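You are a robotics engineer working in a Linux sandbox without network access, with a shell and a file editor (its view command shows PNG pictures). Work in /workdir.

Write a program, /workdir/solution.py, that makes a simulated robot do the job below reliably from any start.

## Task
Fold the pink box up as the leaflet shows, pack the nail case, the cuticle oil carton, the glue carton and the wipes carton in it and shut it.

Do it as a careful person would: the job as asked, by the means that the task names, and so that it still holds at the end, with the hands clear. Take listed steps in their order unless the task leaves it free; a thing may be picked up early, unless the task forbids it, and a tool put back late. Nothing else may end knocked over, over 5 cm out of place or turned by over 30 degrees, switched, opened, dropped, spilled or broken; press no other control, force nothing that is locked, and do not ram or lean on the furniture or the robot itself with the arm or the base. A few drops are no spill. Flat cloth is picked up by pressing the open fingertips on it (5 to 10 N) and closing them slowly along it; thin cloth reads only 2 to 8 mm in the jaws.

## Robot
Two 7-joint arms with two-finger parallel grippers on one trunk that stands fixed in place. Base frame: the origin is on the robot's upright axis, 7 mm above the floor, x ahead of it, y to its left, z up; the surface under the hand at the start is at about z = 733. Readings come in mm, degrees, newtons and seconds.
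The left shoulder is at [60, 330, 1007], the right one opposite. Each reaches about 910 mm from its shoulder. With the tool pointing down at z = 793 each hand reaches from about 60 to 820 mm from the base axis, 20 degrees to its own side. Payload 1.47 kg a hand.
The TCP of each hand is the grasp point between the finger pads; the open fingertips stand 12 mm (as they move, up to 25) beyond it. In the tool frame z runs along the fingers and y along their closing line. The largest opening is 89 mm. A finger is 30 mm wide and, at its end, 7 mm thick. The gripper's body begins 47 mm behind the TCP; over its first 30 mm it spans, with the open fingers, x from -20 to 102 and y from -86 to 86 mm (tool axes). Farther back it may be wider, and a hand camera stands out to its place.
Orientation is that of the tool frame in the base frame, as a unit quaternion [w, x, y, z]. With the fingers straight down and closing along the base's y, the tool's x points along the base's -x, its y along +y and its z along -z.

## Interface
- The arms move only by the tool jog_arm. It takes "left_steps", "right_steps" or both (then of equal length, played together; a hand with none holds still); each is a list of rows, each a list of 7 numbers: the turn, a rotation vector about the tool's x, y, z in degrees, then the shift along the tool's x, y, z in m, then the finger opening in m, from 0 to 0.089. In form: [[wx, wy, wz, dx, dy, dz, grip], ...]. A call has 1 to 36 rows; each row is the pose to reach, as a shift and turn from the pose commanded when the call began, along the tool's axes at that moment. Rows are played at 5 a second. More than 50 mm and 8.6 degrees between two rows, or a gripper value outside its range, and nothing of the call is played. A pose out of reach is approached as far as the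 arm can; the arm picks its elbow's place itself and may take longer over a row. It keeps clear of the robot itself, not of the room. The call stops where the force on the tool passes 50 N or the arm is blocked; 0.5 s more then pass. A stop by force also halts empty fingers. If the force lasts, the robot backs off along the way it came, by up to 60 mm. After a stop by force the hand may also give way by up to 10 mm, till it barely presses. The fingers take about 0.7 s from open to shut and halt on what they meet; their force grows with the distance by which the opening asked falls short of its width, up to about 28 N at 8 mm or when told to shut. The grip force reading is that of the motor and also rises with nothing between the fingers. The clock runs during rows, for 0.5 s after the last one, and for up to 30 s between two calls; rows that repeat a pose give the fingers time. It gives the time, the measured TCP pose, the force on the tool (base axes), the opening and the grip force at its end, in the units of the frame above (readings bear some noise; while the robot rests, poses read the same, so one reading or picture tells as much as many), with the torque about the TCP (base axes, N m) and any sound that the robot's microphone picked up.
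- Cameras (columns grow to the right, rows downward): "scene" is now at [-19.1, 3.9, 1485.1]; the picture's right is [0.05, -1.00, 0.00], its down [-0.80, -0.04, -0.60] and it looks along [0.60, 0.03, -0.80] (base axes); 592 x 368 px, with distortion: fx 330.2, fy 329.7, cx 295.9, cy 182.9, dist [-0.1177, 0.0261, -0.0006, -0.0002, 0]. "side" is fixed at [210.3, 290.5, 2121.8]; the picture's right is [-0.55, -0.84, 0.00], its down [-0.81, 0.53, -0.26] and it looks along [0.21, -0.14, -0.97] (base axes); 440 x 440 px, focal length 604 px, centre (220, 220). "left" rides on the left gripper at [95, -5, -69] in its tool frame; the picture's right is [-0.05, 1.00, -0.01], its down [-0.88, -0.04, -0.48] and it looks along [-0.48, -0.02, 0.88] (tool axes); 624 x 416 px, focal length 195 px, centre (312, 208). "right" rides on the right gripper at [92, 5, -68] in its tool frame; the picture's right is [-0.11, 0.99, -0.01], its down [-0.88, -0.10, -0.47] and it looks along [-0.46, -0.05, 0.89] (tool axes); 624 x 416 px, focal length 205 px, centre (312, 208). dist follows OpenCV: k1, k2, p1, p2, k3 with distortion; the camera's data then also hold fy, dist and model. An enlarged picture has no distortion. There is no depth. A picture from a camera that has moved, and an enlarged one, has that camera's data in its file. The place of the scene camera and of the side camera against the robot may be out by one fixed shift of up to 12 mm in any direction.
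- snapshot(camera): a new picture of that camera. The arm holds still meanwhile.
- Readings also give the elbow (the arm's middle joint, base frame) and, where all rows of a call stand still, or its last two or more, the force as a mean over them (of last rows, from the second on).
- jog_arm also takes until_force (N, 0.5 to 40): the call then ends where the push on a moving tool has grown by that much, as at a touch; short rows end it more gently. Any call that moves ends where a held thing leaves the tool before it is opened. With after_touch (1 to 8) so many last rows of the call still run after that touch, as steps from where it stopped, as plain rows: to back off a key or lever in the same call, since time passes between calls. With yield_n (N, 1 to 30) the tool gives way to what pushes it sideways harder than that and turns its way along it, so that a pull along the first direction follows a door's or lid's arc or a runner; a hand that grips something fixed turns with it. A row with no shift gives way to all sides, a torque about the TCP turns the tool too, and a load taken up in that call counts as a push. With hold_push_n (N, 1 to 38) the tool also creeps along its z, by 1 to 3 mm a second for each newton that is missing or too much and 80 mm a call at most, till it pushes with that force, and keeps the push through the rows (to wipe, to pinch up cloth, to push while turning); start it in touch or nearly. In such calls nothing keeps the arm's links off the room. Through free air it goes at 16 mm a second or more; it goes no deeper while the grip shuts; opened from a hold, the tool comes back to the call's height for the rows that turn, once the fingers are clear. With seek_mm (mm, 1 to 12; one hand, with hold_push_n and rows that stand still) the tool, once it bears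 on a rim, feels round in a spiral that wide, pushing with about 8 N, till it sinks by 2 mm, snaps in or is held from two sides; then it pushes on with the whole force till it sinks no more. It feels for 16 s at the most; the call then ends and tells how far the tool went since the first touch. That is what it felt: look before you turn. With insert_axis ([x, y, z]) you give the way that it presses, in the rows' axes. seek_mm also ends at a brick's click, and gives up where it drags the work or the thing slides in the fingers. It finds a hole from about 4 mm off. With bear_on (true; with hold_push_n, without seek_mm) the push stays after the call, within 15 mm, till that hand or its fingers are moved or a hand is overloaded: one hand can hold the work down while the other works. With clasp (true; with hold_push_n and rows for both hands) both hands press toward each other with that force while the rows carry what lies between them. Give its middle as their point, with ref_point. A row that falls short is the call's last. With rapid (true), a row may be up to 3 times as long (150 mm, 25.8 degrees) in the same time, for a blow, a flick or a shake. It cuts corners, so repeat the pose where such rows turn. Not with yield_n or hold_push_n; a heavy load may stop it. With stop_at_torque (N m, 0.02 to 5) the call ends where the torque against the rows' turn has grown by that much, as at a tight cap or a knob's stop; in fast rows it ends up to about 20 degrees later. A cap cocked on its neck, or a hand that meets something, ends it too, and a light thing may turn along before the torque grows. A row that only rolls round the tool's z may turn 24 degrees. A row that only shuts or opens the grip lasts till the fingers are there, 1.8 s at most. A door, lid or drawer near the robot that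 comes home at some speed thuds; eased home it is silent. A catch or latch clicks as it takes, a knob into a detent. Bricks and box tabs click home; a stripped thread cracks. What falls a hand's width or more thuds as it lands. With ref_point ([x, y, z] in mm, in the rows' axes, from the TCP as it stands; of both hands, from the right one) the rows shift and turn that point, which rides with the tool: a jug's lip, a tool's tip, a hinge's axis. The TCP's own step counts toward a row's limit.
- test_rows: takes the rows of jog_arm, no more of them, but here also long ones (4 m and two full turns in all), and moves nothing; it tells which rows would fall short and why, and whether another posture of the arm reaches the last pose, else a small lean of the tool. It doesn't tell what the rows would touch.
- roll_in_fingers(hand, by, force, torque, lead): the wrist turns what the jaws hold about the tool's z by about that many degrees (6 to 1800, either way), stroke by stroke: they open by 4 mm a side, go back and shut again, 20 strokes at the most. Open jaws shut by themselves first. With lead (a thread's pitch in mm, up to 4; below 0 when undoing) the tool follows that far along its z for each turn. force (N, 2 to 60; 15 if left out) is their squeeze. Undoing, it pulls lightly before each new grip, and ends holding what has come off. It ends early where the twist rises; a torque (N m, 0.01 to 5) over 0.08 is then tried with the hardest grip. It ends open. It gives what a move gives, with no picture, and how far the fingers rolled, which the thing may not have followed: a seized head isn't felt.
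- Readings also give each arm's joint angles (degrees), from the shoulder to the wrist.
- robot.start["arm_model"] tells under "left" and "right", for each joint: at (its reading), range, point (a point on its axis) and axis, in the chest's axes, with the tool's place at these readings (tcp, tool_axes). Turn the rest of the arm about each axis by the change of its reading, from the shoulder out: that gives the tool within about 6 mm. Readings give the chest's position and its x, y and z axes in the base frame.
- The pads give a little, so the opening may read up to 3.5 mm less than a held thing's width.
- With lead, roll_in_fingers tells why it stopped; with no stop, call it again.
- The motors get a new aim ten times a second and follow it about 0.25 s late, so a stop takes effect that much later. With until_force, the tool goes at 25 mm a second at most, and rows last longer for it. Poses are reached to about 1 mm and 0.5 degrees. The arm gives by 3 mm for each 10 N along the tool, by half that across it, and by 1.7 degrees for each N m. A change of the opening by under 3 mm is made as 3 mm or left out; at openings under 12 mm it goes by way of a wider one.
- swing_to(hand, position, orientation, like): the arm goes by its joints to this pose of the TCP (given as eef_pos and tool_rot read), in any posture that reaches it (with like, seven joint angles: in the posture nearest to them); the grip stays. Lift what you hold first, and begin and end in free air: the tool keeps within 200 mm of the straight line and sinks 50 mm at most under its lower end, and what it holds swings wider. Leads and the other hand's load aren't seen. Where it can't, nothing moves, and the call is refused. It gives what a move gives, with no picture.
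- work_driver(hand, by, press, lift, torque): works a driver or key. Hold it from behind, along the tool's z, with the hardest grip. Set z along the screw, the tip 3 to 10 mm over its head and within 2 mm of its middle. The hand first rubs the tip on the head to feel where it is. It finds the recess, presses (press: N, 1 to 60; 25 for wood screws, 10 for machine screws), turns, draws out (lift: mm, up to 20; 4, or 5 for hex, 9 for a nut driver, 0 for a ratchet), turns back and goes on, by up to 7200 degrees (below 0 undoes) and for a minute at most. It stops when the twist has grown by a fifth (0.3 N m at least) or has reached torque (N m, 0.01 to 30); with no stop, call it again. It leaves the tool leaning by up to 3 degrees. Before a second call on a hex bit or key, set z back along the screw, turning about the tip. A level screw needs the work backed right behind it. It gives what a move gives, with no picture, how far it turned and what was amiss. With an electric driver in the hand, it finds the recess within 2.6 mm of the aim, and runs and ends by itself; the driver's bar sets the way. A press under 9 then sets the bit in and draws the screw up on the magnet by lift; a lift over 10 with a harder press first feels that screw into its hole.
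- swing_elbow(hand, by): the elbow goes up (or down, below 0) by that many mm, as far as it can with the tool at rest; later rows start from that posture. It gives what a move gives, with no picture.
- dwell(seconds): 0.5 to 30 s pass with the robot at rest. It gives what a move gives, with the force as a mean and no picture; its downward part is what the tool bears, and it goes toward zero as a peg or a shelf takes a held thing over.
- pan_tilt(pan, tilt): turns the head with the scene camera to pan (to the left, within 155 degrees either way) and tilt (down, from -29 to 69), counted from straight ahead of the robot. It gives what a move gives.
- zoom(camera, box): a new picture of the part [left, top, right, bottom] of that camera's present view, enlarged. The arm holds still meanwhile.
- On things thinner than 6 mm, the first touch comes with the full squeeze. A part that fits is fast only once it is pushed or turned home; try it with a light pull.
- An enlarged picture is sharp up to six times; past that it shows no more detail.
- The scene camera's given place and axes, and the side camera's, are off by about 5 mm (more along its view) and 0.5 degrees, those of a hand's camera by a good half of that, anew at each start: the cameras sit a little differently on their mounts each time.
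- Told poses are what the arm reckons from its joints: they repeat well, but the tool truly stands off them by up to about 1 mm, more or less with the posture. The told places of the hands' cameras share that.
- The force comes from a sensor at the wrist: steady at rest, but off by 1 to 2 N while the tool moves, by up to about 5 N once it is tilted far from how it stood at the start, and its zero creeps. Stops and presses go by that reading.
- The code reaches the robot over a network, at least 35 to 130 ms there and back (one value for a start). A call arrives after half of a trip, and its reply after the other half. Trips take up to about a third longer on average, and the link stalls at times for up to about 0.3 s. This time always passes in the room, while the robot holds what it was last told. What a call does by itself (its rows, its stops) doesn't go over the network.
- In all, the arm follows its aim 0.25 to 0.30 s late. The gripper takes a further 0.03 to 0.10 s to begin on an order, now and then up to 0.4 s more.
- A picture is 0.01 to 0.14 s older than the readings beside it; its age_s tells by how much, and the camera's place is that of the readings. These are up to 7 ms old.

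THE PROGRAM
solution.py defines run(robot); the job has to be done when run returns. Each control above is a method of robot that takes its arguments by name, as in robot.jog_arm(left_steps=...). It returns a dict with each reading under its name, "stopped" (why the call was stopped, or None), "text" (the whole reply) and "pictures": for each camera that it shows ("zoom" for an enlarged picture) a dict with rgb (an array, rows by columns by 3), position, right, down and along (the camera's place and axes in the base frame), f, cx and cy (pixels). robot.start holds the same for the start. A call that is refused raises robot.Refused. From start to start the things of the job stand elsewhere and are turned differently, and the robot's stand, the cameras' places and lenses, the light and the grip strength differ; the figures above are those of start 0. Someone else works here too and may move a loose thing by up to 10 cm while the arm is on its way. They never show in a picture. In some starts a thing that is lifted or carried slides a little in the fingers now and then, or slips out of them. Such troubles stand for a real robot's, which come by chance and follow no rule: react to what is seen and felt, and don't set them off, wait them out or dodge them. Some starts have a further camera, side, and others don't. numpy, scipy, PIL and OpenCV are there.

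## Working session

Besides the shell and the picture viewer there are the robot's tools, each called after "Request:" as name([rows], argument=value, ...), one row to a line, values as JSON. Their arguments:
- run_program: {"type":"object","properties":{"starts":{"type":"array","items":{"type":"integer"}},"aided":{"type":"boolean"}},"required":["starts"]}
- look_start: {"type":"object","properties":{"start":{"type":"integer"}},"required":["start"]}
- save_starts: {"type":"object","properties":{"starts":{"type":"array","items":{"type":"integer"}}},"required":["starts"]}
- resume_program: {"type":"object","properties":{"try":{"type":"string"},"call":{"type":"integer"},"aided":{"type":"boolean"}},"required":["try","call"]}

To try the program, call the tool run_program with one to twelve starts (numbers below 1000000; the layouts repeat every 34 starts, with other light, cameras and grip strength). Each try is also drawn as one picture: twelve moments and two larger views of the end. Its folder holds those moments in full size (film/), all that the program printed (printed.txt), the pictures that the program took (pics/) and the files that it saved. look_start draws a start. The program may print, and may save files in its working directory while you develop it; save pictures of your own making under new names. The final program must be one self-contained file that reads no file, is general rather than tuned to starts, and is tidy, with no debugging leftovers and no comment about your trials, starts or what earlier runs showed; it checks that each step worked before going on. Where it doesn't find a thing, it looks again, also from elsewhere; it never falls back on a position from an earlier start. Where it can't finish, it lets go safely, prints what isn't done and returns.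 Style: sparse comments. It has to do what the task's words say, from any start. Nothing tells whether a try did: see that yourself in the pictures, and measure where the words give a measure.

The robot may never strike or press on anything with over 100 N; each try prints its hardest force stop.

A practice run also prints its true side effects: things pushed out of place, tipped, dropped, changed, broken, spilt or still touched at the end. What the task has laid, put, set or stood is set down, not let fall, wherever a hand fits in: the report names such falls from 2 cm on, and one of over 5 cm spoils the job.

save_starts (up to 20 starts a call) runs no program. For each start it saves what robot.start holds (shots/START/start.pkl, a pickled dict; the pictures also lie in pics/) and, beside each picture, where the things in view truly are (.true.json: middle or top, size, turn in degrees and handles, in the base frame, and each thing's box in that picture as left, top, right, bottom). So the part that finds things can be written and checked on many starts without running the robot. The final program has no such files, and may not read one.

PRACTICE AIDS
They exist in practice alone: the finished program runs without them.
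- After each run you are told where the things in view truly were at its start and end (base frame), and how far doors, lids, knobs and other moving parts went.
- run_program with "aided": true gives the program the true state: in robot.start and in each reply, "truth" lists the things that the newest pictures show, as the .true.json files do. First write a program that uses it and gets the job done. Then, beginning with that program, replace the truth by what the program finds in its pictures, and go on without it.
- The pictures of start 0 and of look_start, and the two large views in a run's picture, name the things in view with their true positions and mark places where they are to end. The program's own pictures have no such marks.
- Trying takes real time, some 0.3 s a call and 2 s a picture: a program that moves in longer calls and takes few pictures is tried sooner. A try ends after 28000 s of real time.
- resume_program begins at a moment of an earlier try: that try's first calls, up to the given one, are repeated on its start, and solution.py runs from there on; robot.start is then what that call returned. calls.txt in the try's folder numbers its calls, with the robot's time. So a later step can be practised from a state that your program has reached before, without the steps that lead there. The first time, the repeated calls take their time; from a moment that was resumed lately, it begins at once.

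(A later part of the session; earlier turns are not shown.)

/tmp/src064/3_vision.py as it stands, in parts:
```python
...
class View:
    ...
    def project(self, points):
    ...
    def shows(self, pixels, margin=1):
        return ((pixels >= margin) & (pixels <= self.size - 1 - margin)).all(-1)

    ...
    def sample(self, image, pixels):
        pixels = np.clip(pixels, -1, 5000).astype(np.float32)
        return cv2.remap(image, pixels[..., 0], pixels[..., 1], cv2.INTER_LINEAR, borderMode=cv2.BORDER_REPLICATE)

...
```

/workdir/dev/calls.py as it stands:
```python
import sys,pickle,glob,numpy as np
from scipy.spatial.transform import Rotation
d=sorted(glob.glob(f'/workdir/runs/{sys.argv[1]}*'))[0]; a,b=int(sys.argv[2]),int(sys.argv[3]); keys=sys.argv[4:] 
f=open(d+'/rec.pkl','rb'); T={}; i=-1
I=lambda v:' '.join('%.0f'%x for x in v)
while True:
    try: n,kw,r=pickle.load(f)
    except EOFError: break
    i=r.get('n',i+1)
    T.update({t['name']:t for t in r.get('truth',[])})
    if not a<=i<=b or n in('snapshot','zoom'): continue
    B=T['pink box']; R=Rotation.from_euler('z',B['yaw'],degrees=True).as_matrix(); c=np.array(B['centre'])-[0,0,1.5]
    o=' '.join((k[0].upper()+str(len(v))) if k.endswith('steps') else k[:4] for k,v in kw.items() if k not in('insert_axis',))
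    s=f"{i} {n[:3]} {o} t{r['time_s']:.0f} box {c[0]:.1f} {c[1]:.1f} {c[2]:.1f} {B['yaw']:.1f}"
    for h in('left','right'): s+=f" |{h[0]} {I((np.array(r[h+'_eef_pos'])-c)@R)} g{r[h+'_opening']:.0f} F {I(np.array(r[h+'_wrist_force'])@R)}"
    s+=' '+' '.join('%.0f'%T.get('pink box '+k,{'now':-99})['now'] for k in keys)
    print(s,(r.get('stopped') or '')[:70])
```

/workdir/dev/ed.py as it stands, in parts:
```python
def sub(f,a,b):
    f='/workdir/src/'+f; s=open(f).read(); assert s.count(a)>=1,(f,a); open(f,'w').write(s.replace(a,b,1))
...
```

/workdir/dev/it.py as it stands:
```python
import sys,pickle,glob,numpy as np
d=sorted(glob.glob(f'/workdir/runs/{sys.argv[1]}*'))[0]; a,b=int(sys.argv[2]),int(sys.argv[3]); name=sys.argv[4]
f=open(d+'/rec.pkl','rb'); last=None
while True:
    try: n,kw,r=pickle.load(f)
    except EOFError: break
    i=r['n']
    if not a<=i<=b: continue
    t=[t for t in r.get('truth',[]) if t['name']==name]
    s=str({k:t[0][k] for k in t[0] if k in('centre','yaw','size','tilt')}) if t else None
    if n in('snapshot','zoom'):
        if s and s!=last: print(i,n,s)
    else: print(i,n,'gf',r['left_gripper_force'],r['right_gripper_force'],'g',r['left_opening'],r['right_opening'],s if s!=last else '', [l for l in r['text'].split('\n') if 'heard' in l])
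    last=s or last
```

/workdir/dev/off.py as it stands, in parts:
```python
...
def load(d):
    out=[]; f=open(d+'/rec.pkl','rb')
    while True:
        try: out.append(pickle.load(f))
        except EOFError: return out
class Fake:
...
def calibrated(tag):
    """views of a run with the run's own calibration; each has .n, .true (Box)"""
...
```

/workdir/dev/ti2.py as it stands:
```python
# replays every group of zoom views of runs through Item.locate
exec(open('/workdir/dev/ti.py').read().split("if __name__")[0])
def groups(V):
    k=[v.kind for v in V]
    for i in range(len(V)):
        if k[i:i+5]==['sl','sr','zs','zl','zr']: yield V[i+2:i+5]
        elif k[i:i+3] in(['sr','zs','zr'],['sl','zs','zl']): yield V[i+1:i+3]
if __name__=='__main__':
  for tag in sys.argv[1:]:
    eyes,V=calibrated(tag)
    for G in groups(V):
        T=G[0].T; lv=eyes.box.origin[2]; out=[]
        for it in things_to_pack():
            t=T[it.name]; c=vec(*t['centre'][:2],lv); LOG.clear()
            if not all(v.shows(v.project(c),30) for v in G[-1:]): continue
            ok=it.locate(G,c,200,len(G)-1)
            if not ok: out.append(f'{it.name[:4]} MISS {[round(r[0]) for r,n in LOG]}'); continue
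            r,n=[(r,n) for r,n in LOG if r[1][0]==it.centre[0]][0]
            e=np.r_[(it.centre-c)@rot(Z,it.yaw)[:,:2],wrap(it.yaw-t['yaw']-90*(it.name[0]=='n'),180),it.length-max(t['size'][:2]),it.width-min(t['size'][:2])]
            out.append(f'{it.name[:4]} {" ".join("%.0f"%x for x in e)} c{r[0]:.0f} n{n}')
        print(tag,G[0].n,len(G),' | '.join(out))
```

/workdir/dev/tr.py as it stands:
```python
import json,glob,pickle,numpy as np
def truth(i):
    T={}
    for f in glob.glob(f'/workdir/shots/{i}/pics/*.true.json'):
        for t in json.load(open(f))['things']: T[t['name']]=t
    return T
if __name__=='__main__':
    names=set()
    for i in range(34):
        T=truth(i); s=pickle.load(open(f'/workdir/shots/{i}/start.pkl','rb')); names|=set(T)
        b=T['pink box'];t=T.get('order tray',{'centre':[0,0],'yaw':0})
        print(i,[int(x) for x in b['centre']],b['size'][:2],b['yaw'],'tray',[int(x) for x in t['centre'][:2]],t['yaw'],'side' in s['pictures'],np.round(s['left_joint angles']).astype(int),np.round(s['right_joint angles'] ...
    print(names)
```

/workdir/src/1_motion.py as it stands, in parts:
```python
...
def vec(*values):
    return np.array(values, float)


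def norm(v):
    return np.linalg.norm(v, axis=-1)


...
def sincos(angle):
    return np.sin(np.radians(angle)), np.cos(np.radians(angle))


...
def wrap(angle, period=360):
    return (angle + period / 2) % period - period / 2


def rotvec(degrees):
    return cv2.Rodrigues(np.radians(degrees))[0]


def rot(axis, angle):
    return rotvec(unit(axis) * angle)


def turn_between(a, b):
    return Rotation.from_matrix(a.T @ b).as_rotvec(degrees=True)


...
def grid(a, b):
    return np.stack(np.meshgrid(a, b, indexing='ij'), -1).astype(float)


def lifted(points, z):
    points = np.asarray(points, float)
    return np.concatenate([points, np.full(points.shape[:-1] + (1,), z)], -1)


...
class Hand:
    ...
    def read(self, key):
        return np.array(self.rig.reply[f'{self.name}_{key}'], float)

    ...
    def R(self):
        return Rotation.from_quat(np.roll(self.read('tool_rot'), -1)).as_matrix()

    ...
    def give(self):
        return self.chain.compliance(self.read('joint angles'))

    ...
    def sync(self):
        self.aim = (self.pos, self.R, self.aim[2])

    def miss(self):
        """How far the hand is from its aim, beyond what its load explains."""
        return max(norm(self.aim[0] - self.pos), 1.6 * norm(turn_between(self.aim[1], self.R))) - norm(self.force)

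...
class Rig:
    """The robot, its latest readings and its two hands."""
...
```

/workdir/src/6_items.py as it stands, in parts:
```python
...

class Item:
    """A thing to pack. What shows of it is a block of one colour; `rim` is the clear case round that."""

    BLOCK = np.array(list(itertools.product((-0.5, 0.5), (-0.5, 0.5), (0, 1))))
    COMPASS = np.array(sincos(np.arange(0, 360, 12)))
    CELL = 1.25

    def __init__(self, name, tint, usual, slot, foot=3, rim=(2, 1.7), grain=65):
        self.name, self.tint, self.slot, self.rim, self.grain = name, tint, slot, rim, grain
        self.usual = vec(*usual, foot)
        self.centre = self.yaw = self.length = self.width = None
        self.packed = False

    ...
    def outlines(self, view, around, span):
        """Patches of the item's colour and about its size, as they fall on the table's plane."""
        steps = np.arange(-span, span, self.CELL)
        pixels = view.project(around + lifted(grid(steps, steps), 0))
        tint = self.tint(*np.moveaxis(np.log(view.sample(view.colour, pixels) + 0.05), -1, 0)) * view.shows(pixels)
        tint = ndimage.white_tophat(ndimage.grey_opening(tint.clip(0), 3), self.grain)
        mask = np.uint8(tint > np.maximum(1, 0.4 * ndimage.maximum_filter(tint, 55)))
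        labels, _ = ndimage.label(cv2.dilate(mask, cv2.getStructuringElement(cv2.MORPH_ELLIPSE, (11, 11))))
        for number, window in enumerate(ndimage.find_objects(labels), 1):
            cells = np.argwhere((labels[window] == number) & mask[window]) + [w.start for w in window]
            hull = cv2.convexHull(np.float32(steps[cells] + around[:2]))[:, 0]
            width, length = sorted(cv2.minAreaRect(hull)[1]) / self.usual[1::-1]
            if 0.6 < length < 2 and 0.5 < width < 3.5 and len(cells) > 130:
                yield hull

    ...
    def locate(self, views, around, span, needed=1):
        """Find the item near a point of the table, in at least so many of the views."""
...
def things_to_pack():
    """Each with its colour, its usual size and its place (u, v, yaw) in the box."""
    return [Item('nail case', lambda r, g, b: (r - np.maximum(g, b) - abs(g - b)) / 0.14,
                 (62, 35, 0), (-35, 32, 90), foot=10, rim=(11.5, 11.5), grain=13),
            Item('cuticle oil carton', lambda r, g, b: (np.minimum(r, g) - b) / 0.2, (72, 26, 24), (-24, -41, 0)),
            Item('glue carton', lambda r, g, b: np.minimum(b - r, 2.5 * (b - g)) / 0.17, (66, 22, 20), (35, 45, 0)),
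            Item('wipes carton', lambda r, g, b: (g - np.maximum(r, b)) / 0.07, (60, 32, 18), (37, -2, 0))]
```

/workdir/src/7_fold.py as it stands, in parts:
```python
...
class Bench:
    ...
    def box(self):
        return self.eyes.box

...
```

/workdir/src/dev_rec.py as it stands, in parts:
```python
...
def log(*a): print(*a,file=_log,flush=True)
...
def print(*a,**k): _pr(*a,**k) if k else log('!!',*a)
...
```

```bash
cd /workdir && cat dev/mont.py; cat > /tmp/a.py <<'E'
exec(open('/workdir/dev/ti.py').read().split("if __name__")[0])
eyes,V=calibrated('071_start54')
W=[v for v in V if v.n in (314,315,319,320)]
print([(v.n,v.kind) for v in W])
ims=[v.data['rgb'][...,::-1] for v in W]
ims=[cv2.resize(i,(600,400)) for i in ims]
cv2.imwrite('/workdir/v/a.png',np.vstack([np.hstack(ims[:2]),np.hstack(ims[2:])]))
it=things_to_pack()[0]; c=vec(432,168,eyes.box.origin[2])
LOG.clear(); print(it.locate(W[:2],c,170),it.centre)
for r,n in LOG: print(round(r[0],1),r[1],n)
E
python3 /tmp/a.py
```

```text
import sys,cv2,numpy as np
def mont(files,out,cols=3,scale=1.0,labels=None):
    ims=[cv2.imread(f) if isinstance(f,str) else f for f in files]
    h=max(i.shape[0] for i in ims);w=max(i.shape[1] for i in ims)
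    rows=(len(ims)+cols-1)//cols
    M=np.zeros((rows*h,cols*w,3),np.uint8)
    for k,i in enumerate(ims):
        r,c=divmod(k,cols);M[r*h:r*h+i.shape[0],c*w:c*w+i.shape[1]]=i
        l=labels[k] if labels else (files[k][-28:] if isinstance(files[k],str) else str(k))
        cv2.putText(M,l,(c*w+4,r*h+16),0,0.5,(0,255,255),1)
    if scale!=1: M=cv2.resize(M,None,fx=scale,fy=scale,interpolation=cv2.INTER_AREA if scale<1 else cv2.INTER_CUBIC)
    cv2.imwrite(out,M)
if __name__=='__main__':
    mont(sys.argv[4:],sys.argv[1],int(sys.argv[2]),float(sys.argv[3]))
[(314, 'zs'), (315, 'zr'), (319, 'zs'), (320, 'zl')]
True [547.4 247.1 744.2]
57.4 [413.7 180.5 136.2  94.3  50.4   0.   13.6] 2
57.4 [413.7 180.5 136.2  94.3  50.4   0.   13.6] 2
20.9 [547.4 247.1  35.4  43.7  22.5  -0.    8.9] 1
```

View /workdir/v/a.png

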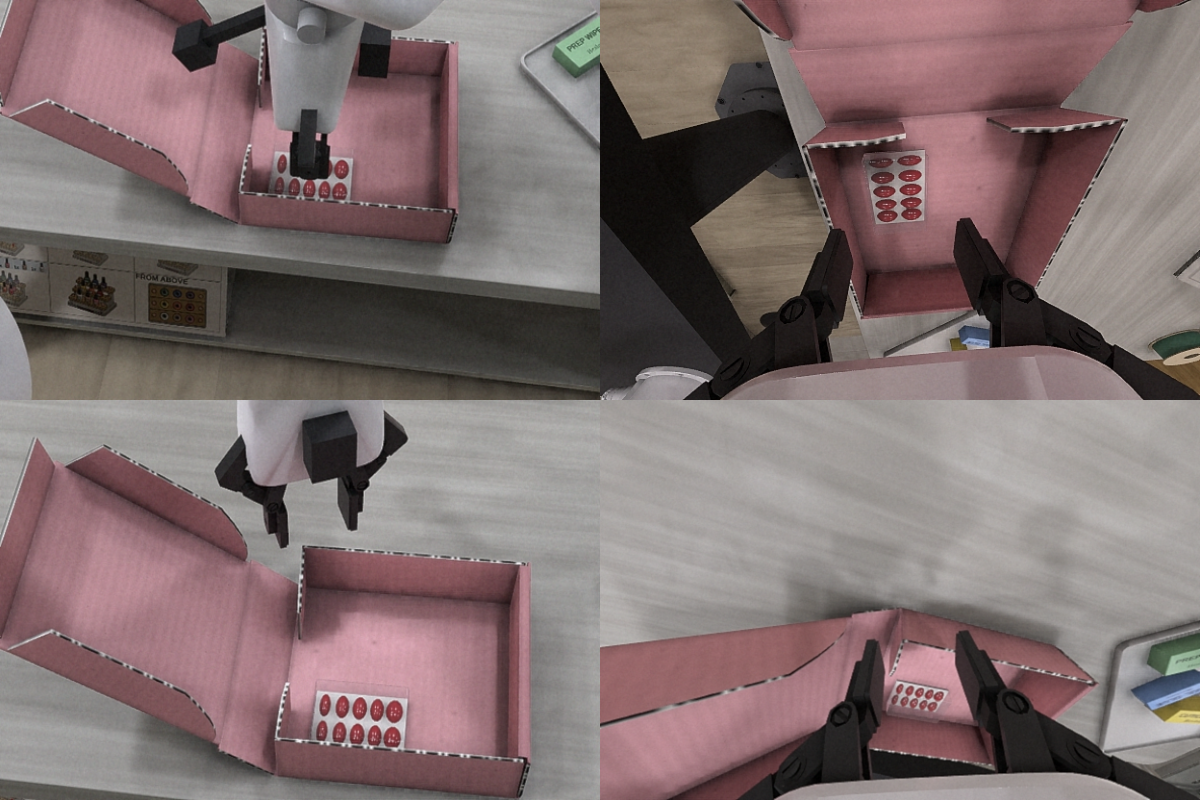

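```bash
cd /workdir && cat > /tmp/a.py <<'E'
exec(open('/workdir/dev/ti.py').read().split("if __name__")[0])
eyes,V=calibrated('071_start54')
it=things_to_pack()[0]; c=vec(432,168,eyes.box.origin[2])
rows=[]
for n in (314,315,300,301,302):
    view=[v for v in V if v.n==n][0]; self=it; span=150; around=c
    steps = np.arange(-span, span, self.CELL)
    pixels = view.project(around + lifted(grid(steps, steps), 0))
    t0 = self.tint(*np.moveaxis(np.log(view.sample(view.colour, pixels) + 0.05), -1, 0)) * view.shows(pixels)
    tint = ndimage.white_tophat(ndimage.grey_opening(t0.clip(0), 3), self.grain)
    mask = np.uint8(tint > np.maximum(1, 0.4 * ndimage.maximum_filter(tint, 55)))
    g=lambda a:cv2.cvtColor(np.uint8(np.clip(a,0,255)),cv2.COLOR_GRAY2BGR)
    print(n,view.kind,t0.max())
    rows.append(np.vstack([np.uint8(view.sample(view.rgb,pixels))[...,::-1],g(t0*28),g(tint*40),g(mask*255)]))
cv2.imwrite('/workdir/v/a.png',np.hstack(rows))
E
python3 /tmp/a.py
```

```text
314 zs 4.3218126
315 zr 4.4882073
300 zs 3.4570673
301 zl 3.196761
302 zr 4.059383
```

View /workdir/v/a.png

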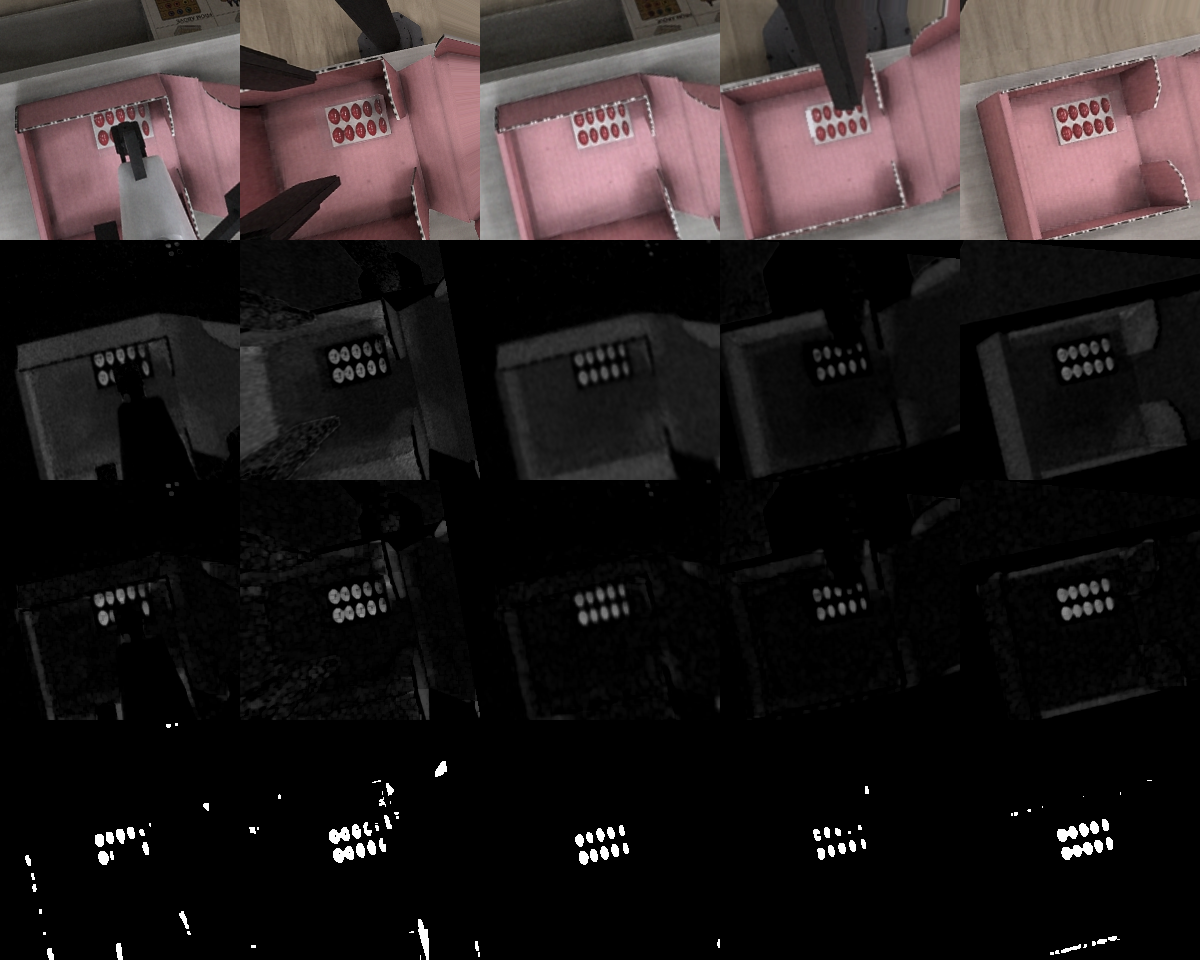

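```bash
cd /workdir && nproc && cat > dev/ti3.py <<'E'
# statistics of the item finder over the recorded zoom views of whole runs
exec(open('/workdir/dev/ti2.py').read().split("if __name__")[0])
from multiprocessing import Pool
def one(tag):
    eyes,V=calibrated(tag); out=[]
    for G in groups(V):
        T=G[0].T; lv=eyes.box.origin[2]
        for it in things_to_pack():
            if WHICH and it.name[0] not in WHICH or it.name not in T: continue
            t=T[it.name]; c=vec(*t['centre'][:2],lv); LOG.clear()
            if not all(v.shows(v.project(c),60) for v in G): continue
            if len(G)==2 and norm((G[1].eye-c)[:2])>135: continue
            inbox=norm(c[:2]-T['pink box']['centre'][:2])<100
            ok=it.locate(G,c,170,len(G)-1)
            false=min([r[0] for r,n in LOG if norm(r[1][:2]-c[:2])>40]+[99])
            if not ok: out.append((tag,G[-1].n,len(G),it.name[:4],inbox,None,false)); continue
            r,n=[(r,n) for r,n in LOG if r[1][0]==it.centre[0]][0]
            e=np.r_[(it.centre-c)@rot(Z,it.yaw)[:,:2],wrap(it.yaw-t['yaw']-90*(it.name[0]=='n'),180),it.length-max(t['size'][:2]),it.width-min(t['size'][:2]),r[0]]
            out.append((tag,G[-1].n,len(G),it.name[:4],inbox,e,false))
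    return out
WHICH=sys.argv[1]
tags=[os.path.basename(d) for a in sys.argv[2:] for d in sorted(glob.glob(f'/workdir/runs/{a}*')) if glob.glob(d+'/state*')]
with Pool(4) as p: R=sum(p.map(one,tags),[])
for name in sorted({r[3] for r in R}):
  for inbox in(0,1):
    for k in(2,3):
        S=[r for r in R if r[3]==name and r[4]==inbox and r[2]==k]
        if not S: continue
        good=[r[5] for r in S if r[5] is not None and abs(r[5][:3]).max()<5]
        print(name,'box' if inbox else 'tray',k,f'{len(good)}/{len(S)}',np.mean(good,0),np.std(good,0),'maxcost %.0f'%np.max(good,0)[-1],'false',sorted(round(r[6]) for r in S if r[6]<30)[:8])
        for r in [r for r in S if r[5] is None or abs(r[5][:3]).max()>=5][:7]: print('    ',r[0],r[1],r[5])
E
time python3 dev/ti3.py n 068 070 071
```

```text
2Traceback (most recent call last):
  File "/workdir/dev/ti3.py", line 2, in <module>
    exec(open('/workdir/dev/ti2.py').read().split("if __name__")[0])
    ~~~~^^^^^^^^^^^^^^^^^^^^^^^^^^^^^^^^^^^^^^^^^^^^^^^^^^^^^^^^^^^^
  File "<string>", line 2
    exec(open('/workdir/dev/ti.py').read().split("
                                                 ^
SyntaxError: unterminated string literal (detected at line 2)

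real	0m0.051s
user	0m0.026s
sys	0m0.015s
```

```bash
cd /workdir && sed -i "2s/.*/exec(open('\/workdir\/dev\/ti2.py').read().rsplit('if __name__',1)[0])/; s/Pool(4)/Pool(2)/" dev/ti3.py && time python3 dev/ti3.py n 070 071
```

```text
nail tray 2 24/24 [0.3 0.2 0.  0.2 0.  3.7] [0.7 0.7 0.5 1.  0.8 1.1] maxcost 5 false []
nail tray 3 44/44 [ 0.3  0.1  0.1 -0.1 -0.4  2.7] [0.7 0.6 0.5 1.1 1.1 0.7] maxcost 5 false []
nail box 2 39/45 [ 0.5  0.1  0.2 -0.1  0.3  2.8] [0.7 0.6 0.6 1.1 1.1 1.2] maxcost 8 false [18, 18, 19, 20, 20, 21, 24]
     071_start54 315 [139.9  -2.5 -67.6 -16.8 -15.   20.9]
     071_start54 325 None
     071_start54 347 [139.4  -3.3 -67.1 -16.  -14.2  19.8]
     071_start54 357 None
     071_start54 379 [125.   56.6  85.6 -14.6 -17.1  18.2]
     071_start54 389 None
nail box 3 10/10 [-0.2 -0.8  0.1  0.5 -1.1  7.8] [0.3 0.2 0.2 0.3 0.6 7.4] maxcost 21 false []
real	0m19.038s
user	0m21.871s
sys	0m9.964s
```

```bash
cd /workdir && cat dev/ed.py && time python3 dev/ti3.py cgw 065 066 068 070 071
```

```text
def sub(f,a,b):
    f='/workdir/src/'+f; s=open(f).read(); assert s.count(a)>=1,(f,a); open(f,'w').write(s.replace(a,b,1))
def between(f,a,b,new):
    f='/workdir/src/'+f; s=open(f).read(); i=s.index(a); j=s.index(b,i) if b else len(s); open(f,'w').write(s[:i]+new+s[j:])
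Still running in the background as job /tmp/bash_jobs.1000/eb0e21fdd7dd (pid 10671).
```

```bash
cd /workdir && ps aux --sort=-%cpu | head -5 | cut -c1-150; free -m; kill -- -$(cat /tmp/bash_jobs.1000/eb0e21fdd7dd/pid); cat /tmp/bash_jobs.1000/eb0e21fdd7dd/stderr | tail -5; du -sh runs; df -h /workdir | tail -1
```

```text
USER       PID %CPU %MEM    VSZ   RSS TTY      STAT START   TIME COMMAND
agent    10700 33.3  0.1   7112  4228 ?        R    19:56   0:00 ps aux --sort=-%cpu
               total        used        free      shared  buff/cache   available
Mem:            3984        3357         709          13          83         626
Swap:              0           0           0
9.2G	runs
/dev/vda        252G   11G   71G  14% /
```

```bash
cd /workdir && sed -i "s/^with Pool(2) as p: R=.*/R=sum(map(one,tags),[])/" dev/ti3.py && time timeout 400 python3 dev/ti3.py cgw 068 070 071
```

```text
cuti tray 2 43/44 [ 0.3 -0.1 -0.  -0.4 -0.3  4.1] [0.7 0.9 0.7 1.  0.8 4.2] maxcost 23 false []
     068_start61 288 None
cuti tray 3 68/68 [ 0.3 -0.2 -0.2 -0.3 -0.4  1.8] [0.5 0.9 0.7 0.6 0.7 0.7] maxcost 5 false []
cuti box 2 26/26 [ 0.3  0.1 -0.1 -1.   0.5  2.1] [0.5 0.7 0.4 0.9 0.6 1.1] maxcost 5 false [12, 16, 18]
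cuti box 3 1/1 [-0.6  0.  -1.2 -0.  -0.7  8.4] [0. 0. 0. 0. 0. 0.] maxcost 8 false []
glue tray 2 57/60 [ 0.3  0.1 -0.   0.2  0.2  2.5] [0.6 0.7 0.7 0.7 0.7 3.1] maxcost 22 false []
     068_start61 311 None
     070_start50 296 [-2.8 -5.4 -1.3  0.4  0.4 18.4]
     071_start40 265 None
glue tray 3 70/70 [ 0.2 -0.1 -0.1  0.7  0.2  2. ] [0.6 0.6 0.5 0.6 0.6 0.7] maxcost 7 false []
glue box 2 48/48 [ 0.2  0.1  0.2 -1.3  0.4  1.7] [0.7 0.7 0.6 1.  0.4 1.3] maxcost 10 false []
wipe tray 2 48/49 [ 0.3 -0.1 -0.  -0.6 -0.   3.1] [0.9 0.8 0.8 1.1 0.9 3.4] maxcost 22 false []
     071_start42 315 None
wipe tray 3 64/64 [ 0.1 -0.1 -0.1 -0.5 -0.3  3. ] [0.7 0.8 0.6 1.1 0.7 2.1] maxcost 10 false []
wipe box 2 24/24 [-0.  -0.  -0.4 -4.2  0.   3.4] [0.6 0.7 0.5 1.6 0.3 1.5] maxcost 6 false []
real	1m20.435s
user	0m57.349s
sys	0m11.794s
```

```bash
cd /workdir && cp -r src src_bak_071 && python3 - <<'E'
exec(open('dev/ed.py').read())
sub('6_items.py',"        tint = ndimage.white_tophat(ndimage.grey_opening(tint.clip(0), 3), self.grain)\n",
"        tint = shorter_than(ndimage.grey_opening(np.float32(tint.clip(0)), 3), self.grain)\n")
sub('6_items.py',"class Item:",'''def shorter_than(image, length):
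    """What stands out from the image without running on for this length in any direction."""
    cells = grid(*[np.arange(length) - length // 2] * 2)
    lines = [np.uint8((abs(cells @ sincos(angle)) < 0.5) & (norm(cells) < length / 2)) for angle in range(0, 180, 15)]
    return np.min([cv2.morphologyEx(image, cv2.MORPH_TOPHAT, line) for line in lines], 0)


class Item:''')
sub('6_items.py',"grain=65","grain=121"); sub('6_items.py',"grain=13","grain=21")
E
time timeout 500 python3 dev/ti3.py ncgw 068 070 071
```

```text
cuti tray 2 43/44 [ 0.3 -0.1 -0.  -0.4 -0.3  4.1] [0.7 0.9 0.7 1.  0.8 4.2] maxcost 23 false []
     068_start61 288 None
cuti tray 3 68/68 [ 0.3 -0.2 -0.2 -0.3 -0.4  1.8] [0.5 0.9 0.7 0.6 0.7 0.7] maxcost 5 false []
cuti box 2 26/26 [ 0.3  0.1 -0.1 -1.   0.5  2.1] [0.5 0.7 0.4 0.9 0.6 1.1] maxcost 5 false [13, 17, 19]
cuti box 3 1/1 [-0.6  0.  -1.2 -0.  -0.7  8.4] [0. 0. 0. 0. 0. 0.] maxcost 8 false []
glue tray 2 57/60 [ 0.3  0.1 -0.   0.1  0.1  2.4] [0.6 0.7 0.8 0.6 0.7 3.1] maxcost 22 false []
     068_start61 311 None
     070_start50 296 [-2.8 -5.4 -1.3  0.4  0.4 18.4]
     071_start40 265 None
glue tray 3 70/70 [ 0.2 -0.1 -0.1  0.5  0.1  2. ] [0.6 0.6 0.5 0.5 0.6 0.7] maxcost 7 false []
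glue box 2 48/48 [ 0.2  0.1  0.2 -1.3  0.4  1.7] [0.7 0.7 0.6 1.  0.4 1.3] maxcost 10 false []
nail tray 2 28/28 [ 0.3  0.2 -0.1 -0.6 -0.2  3.8] [0.7 0.7 0.6 0.9 0.8 1.1] maxcost 5 false []
nail tray 3 54/54 [ 0.3  0.   0.  -1.  -0.7  2.8] [0.7 0.6 0.5 0.9 1.1 1.4] maxcost 9 false []
nail box 2 52/53 [ 0.6 -0.   0.1  0.1  0.   3.3] [1.1 0.6 0.8 2.  1.  1.8] maxcost 10 false []
     071_start54 357 [ 5.9 -0.   0.7  9.9 -1.2 12.9]
nail box 3 12/13 [-0.1 -0.6 -0.2 -0.3 -1.6  5.9] [0.3 0.5 0.6 0.4 0.6 6.6] maxcost 21 false []
     071_start77 366 None
wipe tray 2 48/49 [ 0.2 -0.1  0.  -0.6 -0.   3.1] [0.9 0.8 0.8 1.1 0.9 3.4] maxcost 22 false []
     071_start42 315 None
wipe tray 3 64/64 [ 0.1 -0.1 -0.1 -0.6 -0.4  3. ] [0.7 0.8 0.6 1.  0.7 2. ] maxcost 10 false []
wipe box 2 24/24 [-0.  -0.  -0.4 -4.2  0.   3.4] [0.6 0.7 0.5 1.6 0.3 1.5] maxcost 6 false []
real	1m38.227s
user	1m26.574s
sys	0m4.849s
```

```bash
cd /workdir && grep -h MOVED runs/06[5-9]*/log.txt runs/07*/log.txt | cut -c1-120; sed -n '/front_wall/,$p' runs/071_start77/log.txt | grep -v 'changed by as much' | cut -c1-200; python3 dev/calls.py 071_start77 171 186 'front wall' 'wall top' 'inner wall' | cut -c1-170; cat dev/j.py
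```

```text
 look#39 MOVED [-0.4  1.   0. ] 0.2 moved 97 sup 0.85 cpu 1.0 
 look#39 MOVED [ 0.  -0.6 -0.2] 0.2 moved 56 sup 0.90 cpu 0.8 
 look#50 MOVED [ 0.4 -0.9 -0.2] 0.2 moved 52 sup 0.88 cpu 0.9 
== front_wall #144 t234
 look#165 [-0.1  1.   0.8] 0.3 moved 2 sup 0.80 cpu 0.2 FW=16/13 WT=5/13 IW=4/0
 look#171 [0.8 1.8 0.8] 0.1 moved 1 sup 0.81 cpu 0.4 LBE=93/92 FW=49/50 WT=36/43 IW=11/2
== roll_over #171 t278
!! Trouble: the right arm fell short
 look#187 [ 0.2 -0.4 -0.2] -0.0 moved 4 sup 0.49 cpu 0.2 LBE=88/91 LFE=78/90 FW=58/90 WT=29/74 IW=5/105
 look#193 [-0.   1.2  0.8] -0.1 moved 2 sup 0.55 cpu 0.5 LBE=91/91 LFE=82/90 FW=88/90 WT=68/74 IW=95/105
 look#199 [0.5 1.1 0.8] -0.1 moved 1 sup 0.53 cpu 0.5 LFE=85/90
== raise_lid #199 t321 397 403 9
 look#225 [0.1 0.5 0.8] -0.3 moved 1 sup 0.77 cpu 0.2 BW=76/75 LID=5/6
== wing[1] #225 t360
 look#232 [1.1 1.6 0.8] -0.3 moved 2 sup 0.79 cpu 0.2 LID=-2/6
 look#240 [0.4 0.8 0.8] 0.6 moved 1 sup 0.78 cpu 0.2 BW=77/76 LID=4/6
 look#247 [-0.6  0.5  0.8] 0.2 moved 2 sup 0.72 cpu 0.2 RLW=88/89
== wing[-1] #247 t409
 look#254 [1.3 1.2 0.8] 0.5 moved 2 sup 0.77 cpu 0.2 BW=36/34 LID=-3/5 LLW=46/50
 look#262 [0.9 1.6 0.8] 0.2 moved 1 sup 0.77 cpu 0.2 BW=78/76 LID=3/5
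 look#269 [0.6 1.8 0.8] -0.2 moved 1 sup 0.77 cpu 0.2 LLW=93/94
== flap #269 t458
 look#275 [0.9 0.7 0.8] 0.4 moved 0 sup 0.75 cpu 0.2 BW=36/34 LID=-2/1 LF=50/51
== find_items['cuticle oil carton'] #275 t470
== draw_near #287 t477
 look#296 [1.  1.3 0.8] 0.4 moved 3 sup 0.67 cpu 0.2 
== pack['nail case'] #296 t493
== pack['cuticle oil carton'] #319 t517
== pack['glue carton'] #342 t541
!! Trouble: the glue carton is not between the fingers
== pack['wipes carton'] #395 t593
== shut #418 t614 426 299 10
 look#422 [1.2 1.4 0.8] 0.4 moved 1 sup 0.65 cpu 0.2 LID=-2/-1
 look#450 [1.6 1.1 0.8] 0.2 moved 1 sup 0.54 cpu 2.9 LID=96/92
== park #450 t667
!! The box is folded, packed and shut.
172 jog R15 t283 box 398.0 403.0 732.5 10.0 |l 1 51 26 g0 F 1 1 23 |r 1 -62 73 g89 F 1 -3 -0 90 43 2 
173 jog R28 t289 box 397.0 403.0 732.5 10.0 |l 1 50 26 g0 F 1 1 23 |r -5 -70 48 g53 F 5 3 9 86 92 16 
174 jog R6 t291 box 397.0 402.0 732.5 10.0 |l 1 51 26 g0 F -0 0 23 |r -6 -75 32 g40 F 2 -3 9 88 60 78 
175 jog R5 t293 box 397.0 402.0 732.5 10.0 |l 1 51 26 g0 F 0 1 23 |r -5 -88 32 g9 F -4 -12 15 90 70 110 
176 jog R9 t296 box 397.0 402.0 732.5 10.0 |l 1 51 26 g0 F -0 0 24 |r -7 -90 77 g29 F -1 -1 -0 90 74 105 
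177 jog R2 t298 box 397.0 402.0 732.5 10.0 |l 1 51 26 g0 F -0 0 24 |r -8 -90 78 g41 F -1 -1 -0 90 74 105 
178 jog R5 t299 box 397.0 402.0 732.5 10.0 |l 1 51 26 g0 F -0 0 24 |r -18 -89 141 g41 F -1 -0 -0 90 74 105 
179 jog L4 t301 box 397.0 402.0 733.5 10.0 |l 2 50 37 g0 F 1 -0 1 |r -18 -90 140 g41 F -1 -0 -0 90 74 105 
180 jog L2 t302 box 397.0 402.0 733.5 10.0 |l 2 50 37 g0 F 1 -0 0 |r -18 -89 140 g41 F -1 -0 -0 90 74 105 
181 jog L6 t304 box 397.0 402.0 733.5 10.0 |l 1 65 140 g0 F 1 -1 0 |r -18 -90 139 g41 F -1 -0 -0 90 74 105 
182 jog L3 t305 box 397.0 402.0 733.5 10.0 |l 2 73 110 g0 F -0 -1 0 |r -18 -90 139 g41 F -1 -0 -0 90 74 105 
183 jog R3 t306 box 397.0 402.0 733.5 10.0 |l 3 73 110 g0 F -0 -1 0 |r 17 -187 110 g41 F 0 -0 0 90 74 105 
184 jog L6 t308 box 397.0 402.0 733.5 10.0 |l 2 55 57 g0 F 1 -0 1 |r 18 -188 110 g41 F -0 -0 0 90 74 105 
# j.py RUN hand a b : joints, pose, text hints
import sys,pickle,glob,re,numpy as np
from scipy.spatial.transform import Rotation
d=sorted(glob.glob(f'/workdir/runs/{sys.argv[1]}*'))[0]; h={'l':'left','r':'right'}[sys.argv[2]]; a,b=int(sys.argv[3]),int(sys.argv[4])
f=open(d+'/rec.pkl','rb'); I=lambda v:' '.join('%.0f'%x for x in v)
while True:
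    try: n,kw,r=pickle.load(f)
    except EOFError: break
    if not a<=r['n']<=b or n in('snapshot','zoom') or (n=='jog_arm' and h+'_steps' not in kw): continue
    R=Rotation.from_quat(np.roll(r[h+'_tool_rot'],-1)).as_matrix()
    hint=[l for l in r['text'].splitlines() if re.search('short|reach|limit|meet|block',l)]
    print(r['n'],n[:3],len(kw.get(h+'_steps',[])),'t%.0f'%r['time_s'],'p',I(r[h+'_eef_pos']),'x',I(R[:,0]*10),'z',I(R[:,2]*10),'g%.0f/%.0f'%(r[h+'_opening'],r[h+'_gripper_force']),'F',I(r[h+'_wrist_force']),'J',I(r[h+'_joint angles']),' '.join(hint)[:230])
```

```bash
cd /workdir && python3 dev/j.py 071_start77 r 172 178; python3 - <<'E'
import pickle
f=open('/workdir/runs/071_start77/rec.pkl','rb')
while True:
    n,kw,r=pickle.load(f)
    if r['n']==176:
        import numpy as np; np.set_printoptions(precision=1,suppress=True)
        print(np.array(kw['right_steps'])*[1,1,1,1000,1000,1000,1000]); print(r['text'][:700]); break
E
python3 dev/it.py 071_start77 342 395 'glue carton' | cut -c1-200;  python3 dev/j.py 071_start77 r 342 362
```

```text
172 jog 15 t283 p 410 342 805 x 10 2 -0 z -1 6 -8 g89/0 F 1 -3 -0 J 36 59 33 75 -3 27 41 
173 jog 28 t289 p 404 333 781 x 9 2 4 z 4 1 -9 g53/24 F 4 4 9 J 66 62 2 56 -24 51 71 
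174 jog 6 t291 p 404 327 764 x 9 2 4 z 4 1 -9 g40/22 F 2 -2 9 J 66 62 1 59 -25 49 72 
175 jog 5 t293 p 407 314 765 x 9 2 3 z 3 0 -9 g9/22 F -2 -12 15 J 64 62 3 59 -23 51 68 
176 jog 9 t296 p 405 312 810 x 9 2 3 z 3 0 -10 g29/0 F -1 -1 -0 J 64 57 4 61 -22 55 66 
177 jog 2 t298 p 405 312 810 x 9 2 3 z 3 0 -10 g41/0 F -0 -1 -0 J 64 56 4 61 -22 54 67 
178 jog 5 t299 p 395 311 874 x 9 2 3 z 3 0 -10 g41/0 F -1 -0 -0 J 63 51 7 61 -23 61 66 
[[  0.    0.    0.    0.1   2.   -1.1   0. ]
 [  0.    0.    0.    0.2   3.9  -2.3   0. ]
 [  0.    0.    0.    0.2   3.9  -2.3   0. ]
 [  0.    0.    0.    0.2   3.9  -2.3  29.2]
 [  0.    0.    0.    0.2   3.9  -2.3  29.2]
 [  0.    0.    0.    4.7   3.9 -15.3  29.2]
 [  0.    0.    0.    9.2   3.9 -28.3  29.2]
 [  0.    0.    0.   13.6   3.9 -41.3  29.2]
 [  0.    0.    0.   18.1   3.9 -54.3  29.2]]
time_s: 296.5
left_eef_pos: [389.4, 452.3, 758.9]
left_tool_rot: [0.207, 0.975, 0.084, 0.021]
left_wrist_force: [-0.4, 0.3, 24.1]
left_still pressing with: 24
left_ft_torque: [-0.07, 0.25, -0.13]
left_opening: 0.0
left_gripper_force: 16.4
left_joint angles: [-10.8, 10.8, -19.1, 144.6, 41.5, 41.6, -55.3]
left_elbow: [158.0, 366.0, 1285.9]
right_eef_pos: [405.2, 312.4, 809.8]
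right_tool_rot: [-0.009, 0.984, 0.09, 0.155]
right_wrist_force: [-0.6, -0.7, -0.2]
right_ft_torque: [0.1, -0.08, 0.03]
right_opening: 29.2
right_gripper_force: 0.0
right_joint angles: [63.5, 56.6, 3.7, 60.8, -22.1, 54.7, 66.5]
right_elbow: [179.0, -84.0, 1125.1]
right joints allow a turn about the tool's z of: [120.0, -25
342 zoom {'centre': [549.0, 68.0, 747.0], 'size': [64.0, 21.0, 19.0], 'yaw': -134.0, 'tilt': 0}
346 jog_arm gf 0.1 0.1 g 24.8 36.0  []
347 jog_arm gf 0.1 0.0 g 36.8 36.0  []
351 jog_arm gf 0.0 0.1 g 34.0 36.0 {'centre': [588.0, 35.0, 747.0], 'size': [64.0, 21.0, 19.0], 'yaw': -134.0, 'tilt': 0} []
352 jog_arm gf 0.0 0.0 g 34.0 36.0  []
353 jog_arm gf 0.0 0.1 g 22.0 36.0  []
354 jog_arm gf 0.1 0.0 g 18.8 36.0  []
355 jog_arm gf 0.0 0.1 g 16.0 36.0  []
356 jog_arm gf 0.0 0.1 g 12.0 36.0  []
357 jog_arm gf 0.0 0.0 g 9.6 36.0  []
358 jog_arm gf 0.0 0.0 g 21.6 36.0  []
359 jog_arm gf 0.0 0.0 g 21.6 36.0  []
360 jog_arm gf 0.0 0.1 g 21.6 48.0  []
361 jog_arm gf 0.0 0.0 g 21.6 48.0  []
375 jog_arm gf 0.0 0.0 g 21.6 48.0  []
376 jog_arm gf 0.0 0.1 g 36.4 48.0  []
380 jog_arm gf 0.1 0.0 g 33.6 48.0  []
381 jog_arm gf 0.0 0.2 g 33.6 48.0  []
382 jog_arm gf 0.0 0.0 g 21.6 48.0 {'centre': [587.0, 35.0, 747.0], 'size': [64.0, 21.0, 19.0], 'yaw': -133.0, 'tilt': 0} []
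383 jog_arm gf 9.3 0.1 g 21.2 48.0 {'centre': [587.0, 35.0, 747.0], 'size': [64.0, 21.0, 19.0], 'yaw': -134.0, 'tilt': 0} []
384 jog_arm gf 9.1 0.0 g 21.2 48.0 {'centre': [587.0, 35.0, 809.0], 'size': [64.0, 21.0, 19.0], 'yaw': -133.0, 'tilt': 0} []
385 jog_arm gf 8.7 0.0 g 21.2 48.0 {'centre': [452.0, 350.0, 810.0], 'size': [64.0, 21.0, 19.0], 'yaw': -169.0, 'tilt': 0} []
389 jog_arm gf 8.9 0.1 g 21.2 48.0 {'centre': [451.0, 349.0, 783.0], 'size': [64.0, 21.0, 19.0], 'yaw': -169.0, 'tilt': 0} []
390 jog_arm gf 8.8 0.1 g 21.2 48.0 {'centre': [451.0, 350.0, 746.0], 'size': [64.0, 21.0, 19.0], 'yaw': -169.0, 'tilt': 0} []
391 jog_arm gf 0.0 0.1 g 31.6 48.0 {'centre': [451.0, 350.0, 745.0], 'size': [64.0, 21.0, 19.0], 'yaw': -169.0, 'tilt': 0} []
392 jog_arm gf 0.0 0.0 g 31.6 48.0  []
346 jog 20 t546 p 519 -419 1132 x 9 0 4 z 4 -0 -9 g36/0 F -1 -1 -0 J 11 -20 -20 116 -4 61 -8 
360 jog 2 t564 p 519 -418 1134 x 9 0 4 z 4 -0 -9 g48/0 F -1 -1 -0 J 11 -20 -20 116 -4 62 -7 
361 jog 9 t567 p 509 -219 1132 x 9 0 4 z 4 -0 -9 g48/0 F -1 -1 -1 J 16 -19 0 116 -7 62 19 
```

```bash
cd /workdir && cat > dev/chain.py <<'E'
# chain the commanded poses and list calls whose miss (old rule) is > 2
exec(open('/workdir/dev/off.py').read())
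for a in sys.argv[1:]:
 for d in sorted(glob.glob(f'/workdir/runs/{a}*')):
    f=open(d+'/rec.pkl','rb'); rig=Rig(Fake(pickle.load(f)[2])); out=[]; pend={}
    while True:
        try: n,kw,r=pickle.load(f)
        except EOFError: break
        if 'left_eef_pos' not in r: continue
        rig.reply=r
        for h in rig.hands:
            rows=kw.get(h.name+'_steps')
            if n=='swing_to': h.sync()
            if not rows: continue
            x=vec(*rows[-1]); p,R,_=h.aim; h.aim=(p+R@x[3:6]*1000,R@rotvec(x[:3]),0)
            if r['stopped'] or 'hold_push_n' in kw: h.sync(); continue
            e=h.pos-h.aim[0]; res=e-h.give@h.force
            if h.miss()>2: out.append(f"{r['n']}{h.name[0]} e{norm(e):.0f} a{norm(turn_between(h.aim[1],h.R)):.0f} F{norm(h.force):.0f} res{norm(res):.0f}")
            if norm(h.force)<2.5 and h.miss()>2: h.sync(); out[-1]+='*'
    print(os.path.basename(d),' | '.join(out))
E
python3 dev/chain.py 070 071 | cut -c1-420
```

```text
070_start41 116r e32 a2 F0 res32* | 141r e19 a1 F1 res19* | 178l e17 a1 F0 res17* | 195r e12 a1 F8 res4 | 196r e23 a2 F17 res6 | 204l e18 a1 F0 res17* | 213r e26 a2 F22 res5 | 279r e31 a2 F1 res31* | 410r e15 a0 F1 res14* | 435r e15 a0 F1 res14* | 470r e28 a2 F1 res27* | 497r e29 a2 F1 res28*
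070_start47 37r e3 a0 F0 res3* | 123r e31 a2 F0 res31* | 148r e17 a1 F1 res17* | 184l e16 a1 F1 res16* | 260r e31 a2 F0 res30* | 384l e4 a0 F2 res3* | 397r e24 a2 F0 res24*
070_start48 126r e19 a2 F1 res19* | 151r e11 a1 F0 res11* | 189l e11 a1 F1 res11* | 272r e23 a2 F1 res23* | 355r e3 a0 F0 res3* | 401r e20 a2 F1 res20*
070_start50 110r e27 a2 F0 res27* | 135r e13 a1 F0 res13* | 172l e14 a1 F1 res14* | 246r e27 a2 F1 res26* | 356r e3 a0 F1 res2* | 382r e25 a2 F0 res25*
070_start53 109r e33 a2 F0 res32* | 134r e17 a1 F1 res17* | 172l e16 a1 F1 res15* | 181r e24 a2 F22 res4 | 247r e30 a2 F0 res29* | 372l e4 a0 F1 res3* | 383r e26 a2 F1 res26*
070_start55 37r e2 a0 F0 res2* | 117r e28 a2 F0 res27* | 142r e12 a1 F0 res12* | 180l e11 a1 F1 res11* | 255r e29 a2 F0 res29* | 256r e4 a0 F1 res4* | 390r e23 a2 F0 res23*
070_start56 33r e3 a0 F1 res3* | 122r e32 a2 F2 res32* | 147r e15 a1 F2 res15* | 177r e14 a1 F11 res3 | 179r e19 a2 F17 res4 | 183l e13 a0 F0 res13* | 203l e12 a0 F0 res12* | 212r e29 a2 F27 res4 | 277r e34 a2 F1 res34* | 334l e3 a1 F0 res3* | 486r e24 a2 F2 res25*
070_start63 109r e28 a2 F0 res29* | 134r e14 a1 F0 res14* | 170l e13 a1 F0 res13* | 245r e28 a2 F0 res28* | 355l e3 a0 F1 res2* | 380r e22 a2 F0 res22*
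071_start40 102r e20 a1 F0 res20* | 128r e10 a1 F0 res10* | 168l e13 a1 F2 res13* | 246r e19 a2 F0 res19* | 286r e3 a0 F0 res3* | 381r e20 a2 F1 res20*
071_start42 101r e32 a2 F0 res32* | 127r e15 a1 F0 res15* | 165l e13 a1 F0 res13* | 175r e27 a2 F24 res4 | 241r e32 a2 F1 res33* | 316r e3 a0 F1 res3* | 381r e23 a2 F0 res23*
071_start44 110r e28 a2 F1 res28* | 136r e14 a1 F2 res14* | 174l e13 a1 F1 res13* | 250r e30 a2 F2 res29* | 390r e23 a2 F2 res23*
071_start46 111r e32 a2 F0 res32* | 137r e14 a1 F0 res14* | 174l e14 a1 F0 res14* | 249r e30 a2 F1 res31* | 362r e2 a0 F0 res2* | 384r e15 a0 F0 res15* | 414r e23 a2 F1 res23*
071_start49 118r e25 a2 F1 res25* | 144r e12 a1 F1 res12* | 182l e15 a1 F0 res15* | 196l e2 a0 F0 res2* | 259r e25 a2 F1 res26* | 401r e23 a2 F2 res23*
071_start51 119r e21 a2 F1 res22* | 145r e9 a1 F1 res10* | 184l e14 a1 F1 res13* | 260r e23 a2 F2 res24* | 391r e24 a2 F2 res24*
071_start52 111r e31 a2 F0 res31* | 137r e14 a1 F0 res14* | 176l e13 a1 F0 res13* | 186r e26 a1 F24 res5 | 253r e31 a2 F0 res31* | 323r e3 a0 F0 res3* | 328l e3 a0 F0 res3* | 348l e3 a0 F0 res3* | 369r e3 a0 F0 res3* | 395r e25 a3 F0 res25*
071_start54 110r e29 a2 F1 res29* | 136r e14 a1 F1 res15* | 174l e14 a1 F0 res14* | 207l e3 a0 F0 res3* | 250r e28 a2 F0 res28* | 251l e3 a0 F1 res3* | 274r e3 a0 F1 res3* | 290r e3 a0 F1 res3* | 503r e21 a1 F1 res22*
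071_start57 109r e28 a2 F0 res28* | 135r e12 a1 F0 res12* | 173l e13 a1 F0 res13* | 249r e29 a2 F0 res29* | 390r e23 a2 F1 res23*
071_start60 109r e29 a2 F1 res29* | 135r e13 a1 F1 res13* | 173l e12 a1 F1 res12* | 249r e29 a2 F1 res29* | 388r e23 a2 F1 res23*
071_start77 29r e3 a1 F1 res4* | 33r e3 a0 F1 res4* | 41r e2 a0 F0 res2* | 119r e33 a2 F1 res33* | 145r e15 a1 F1 res15* | 173r e15 a2 F11 res5 | 174r e12 a1 F10 res4 | 179l e12 a1 F1 res12* | 200l e12 a0 F1 res12* | 276r e34 a2 F1 res34* | 376l e3 a1 F1 res3* | 445r e27 a2 F1 res28*
071_start90 108r e34 a2 F0 res34* | 134r e16 a1 F0 res16* | 163r e14 a2 F11 res3 | 166r e14 a1 F11 res4 | 170l e12 a1 F0 res13* | 191l e13 a1 F0 res13* | 201r e29 a2 F26 res4 | 284r e36 a2 F1 res35* | 451r e26 a2 F1 res26*
```

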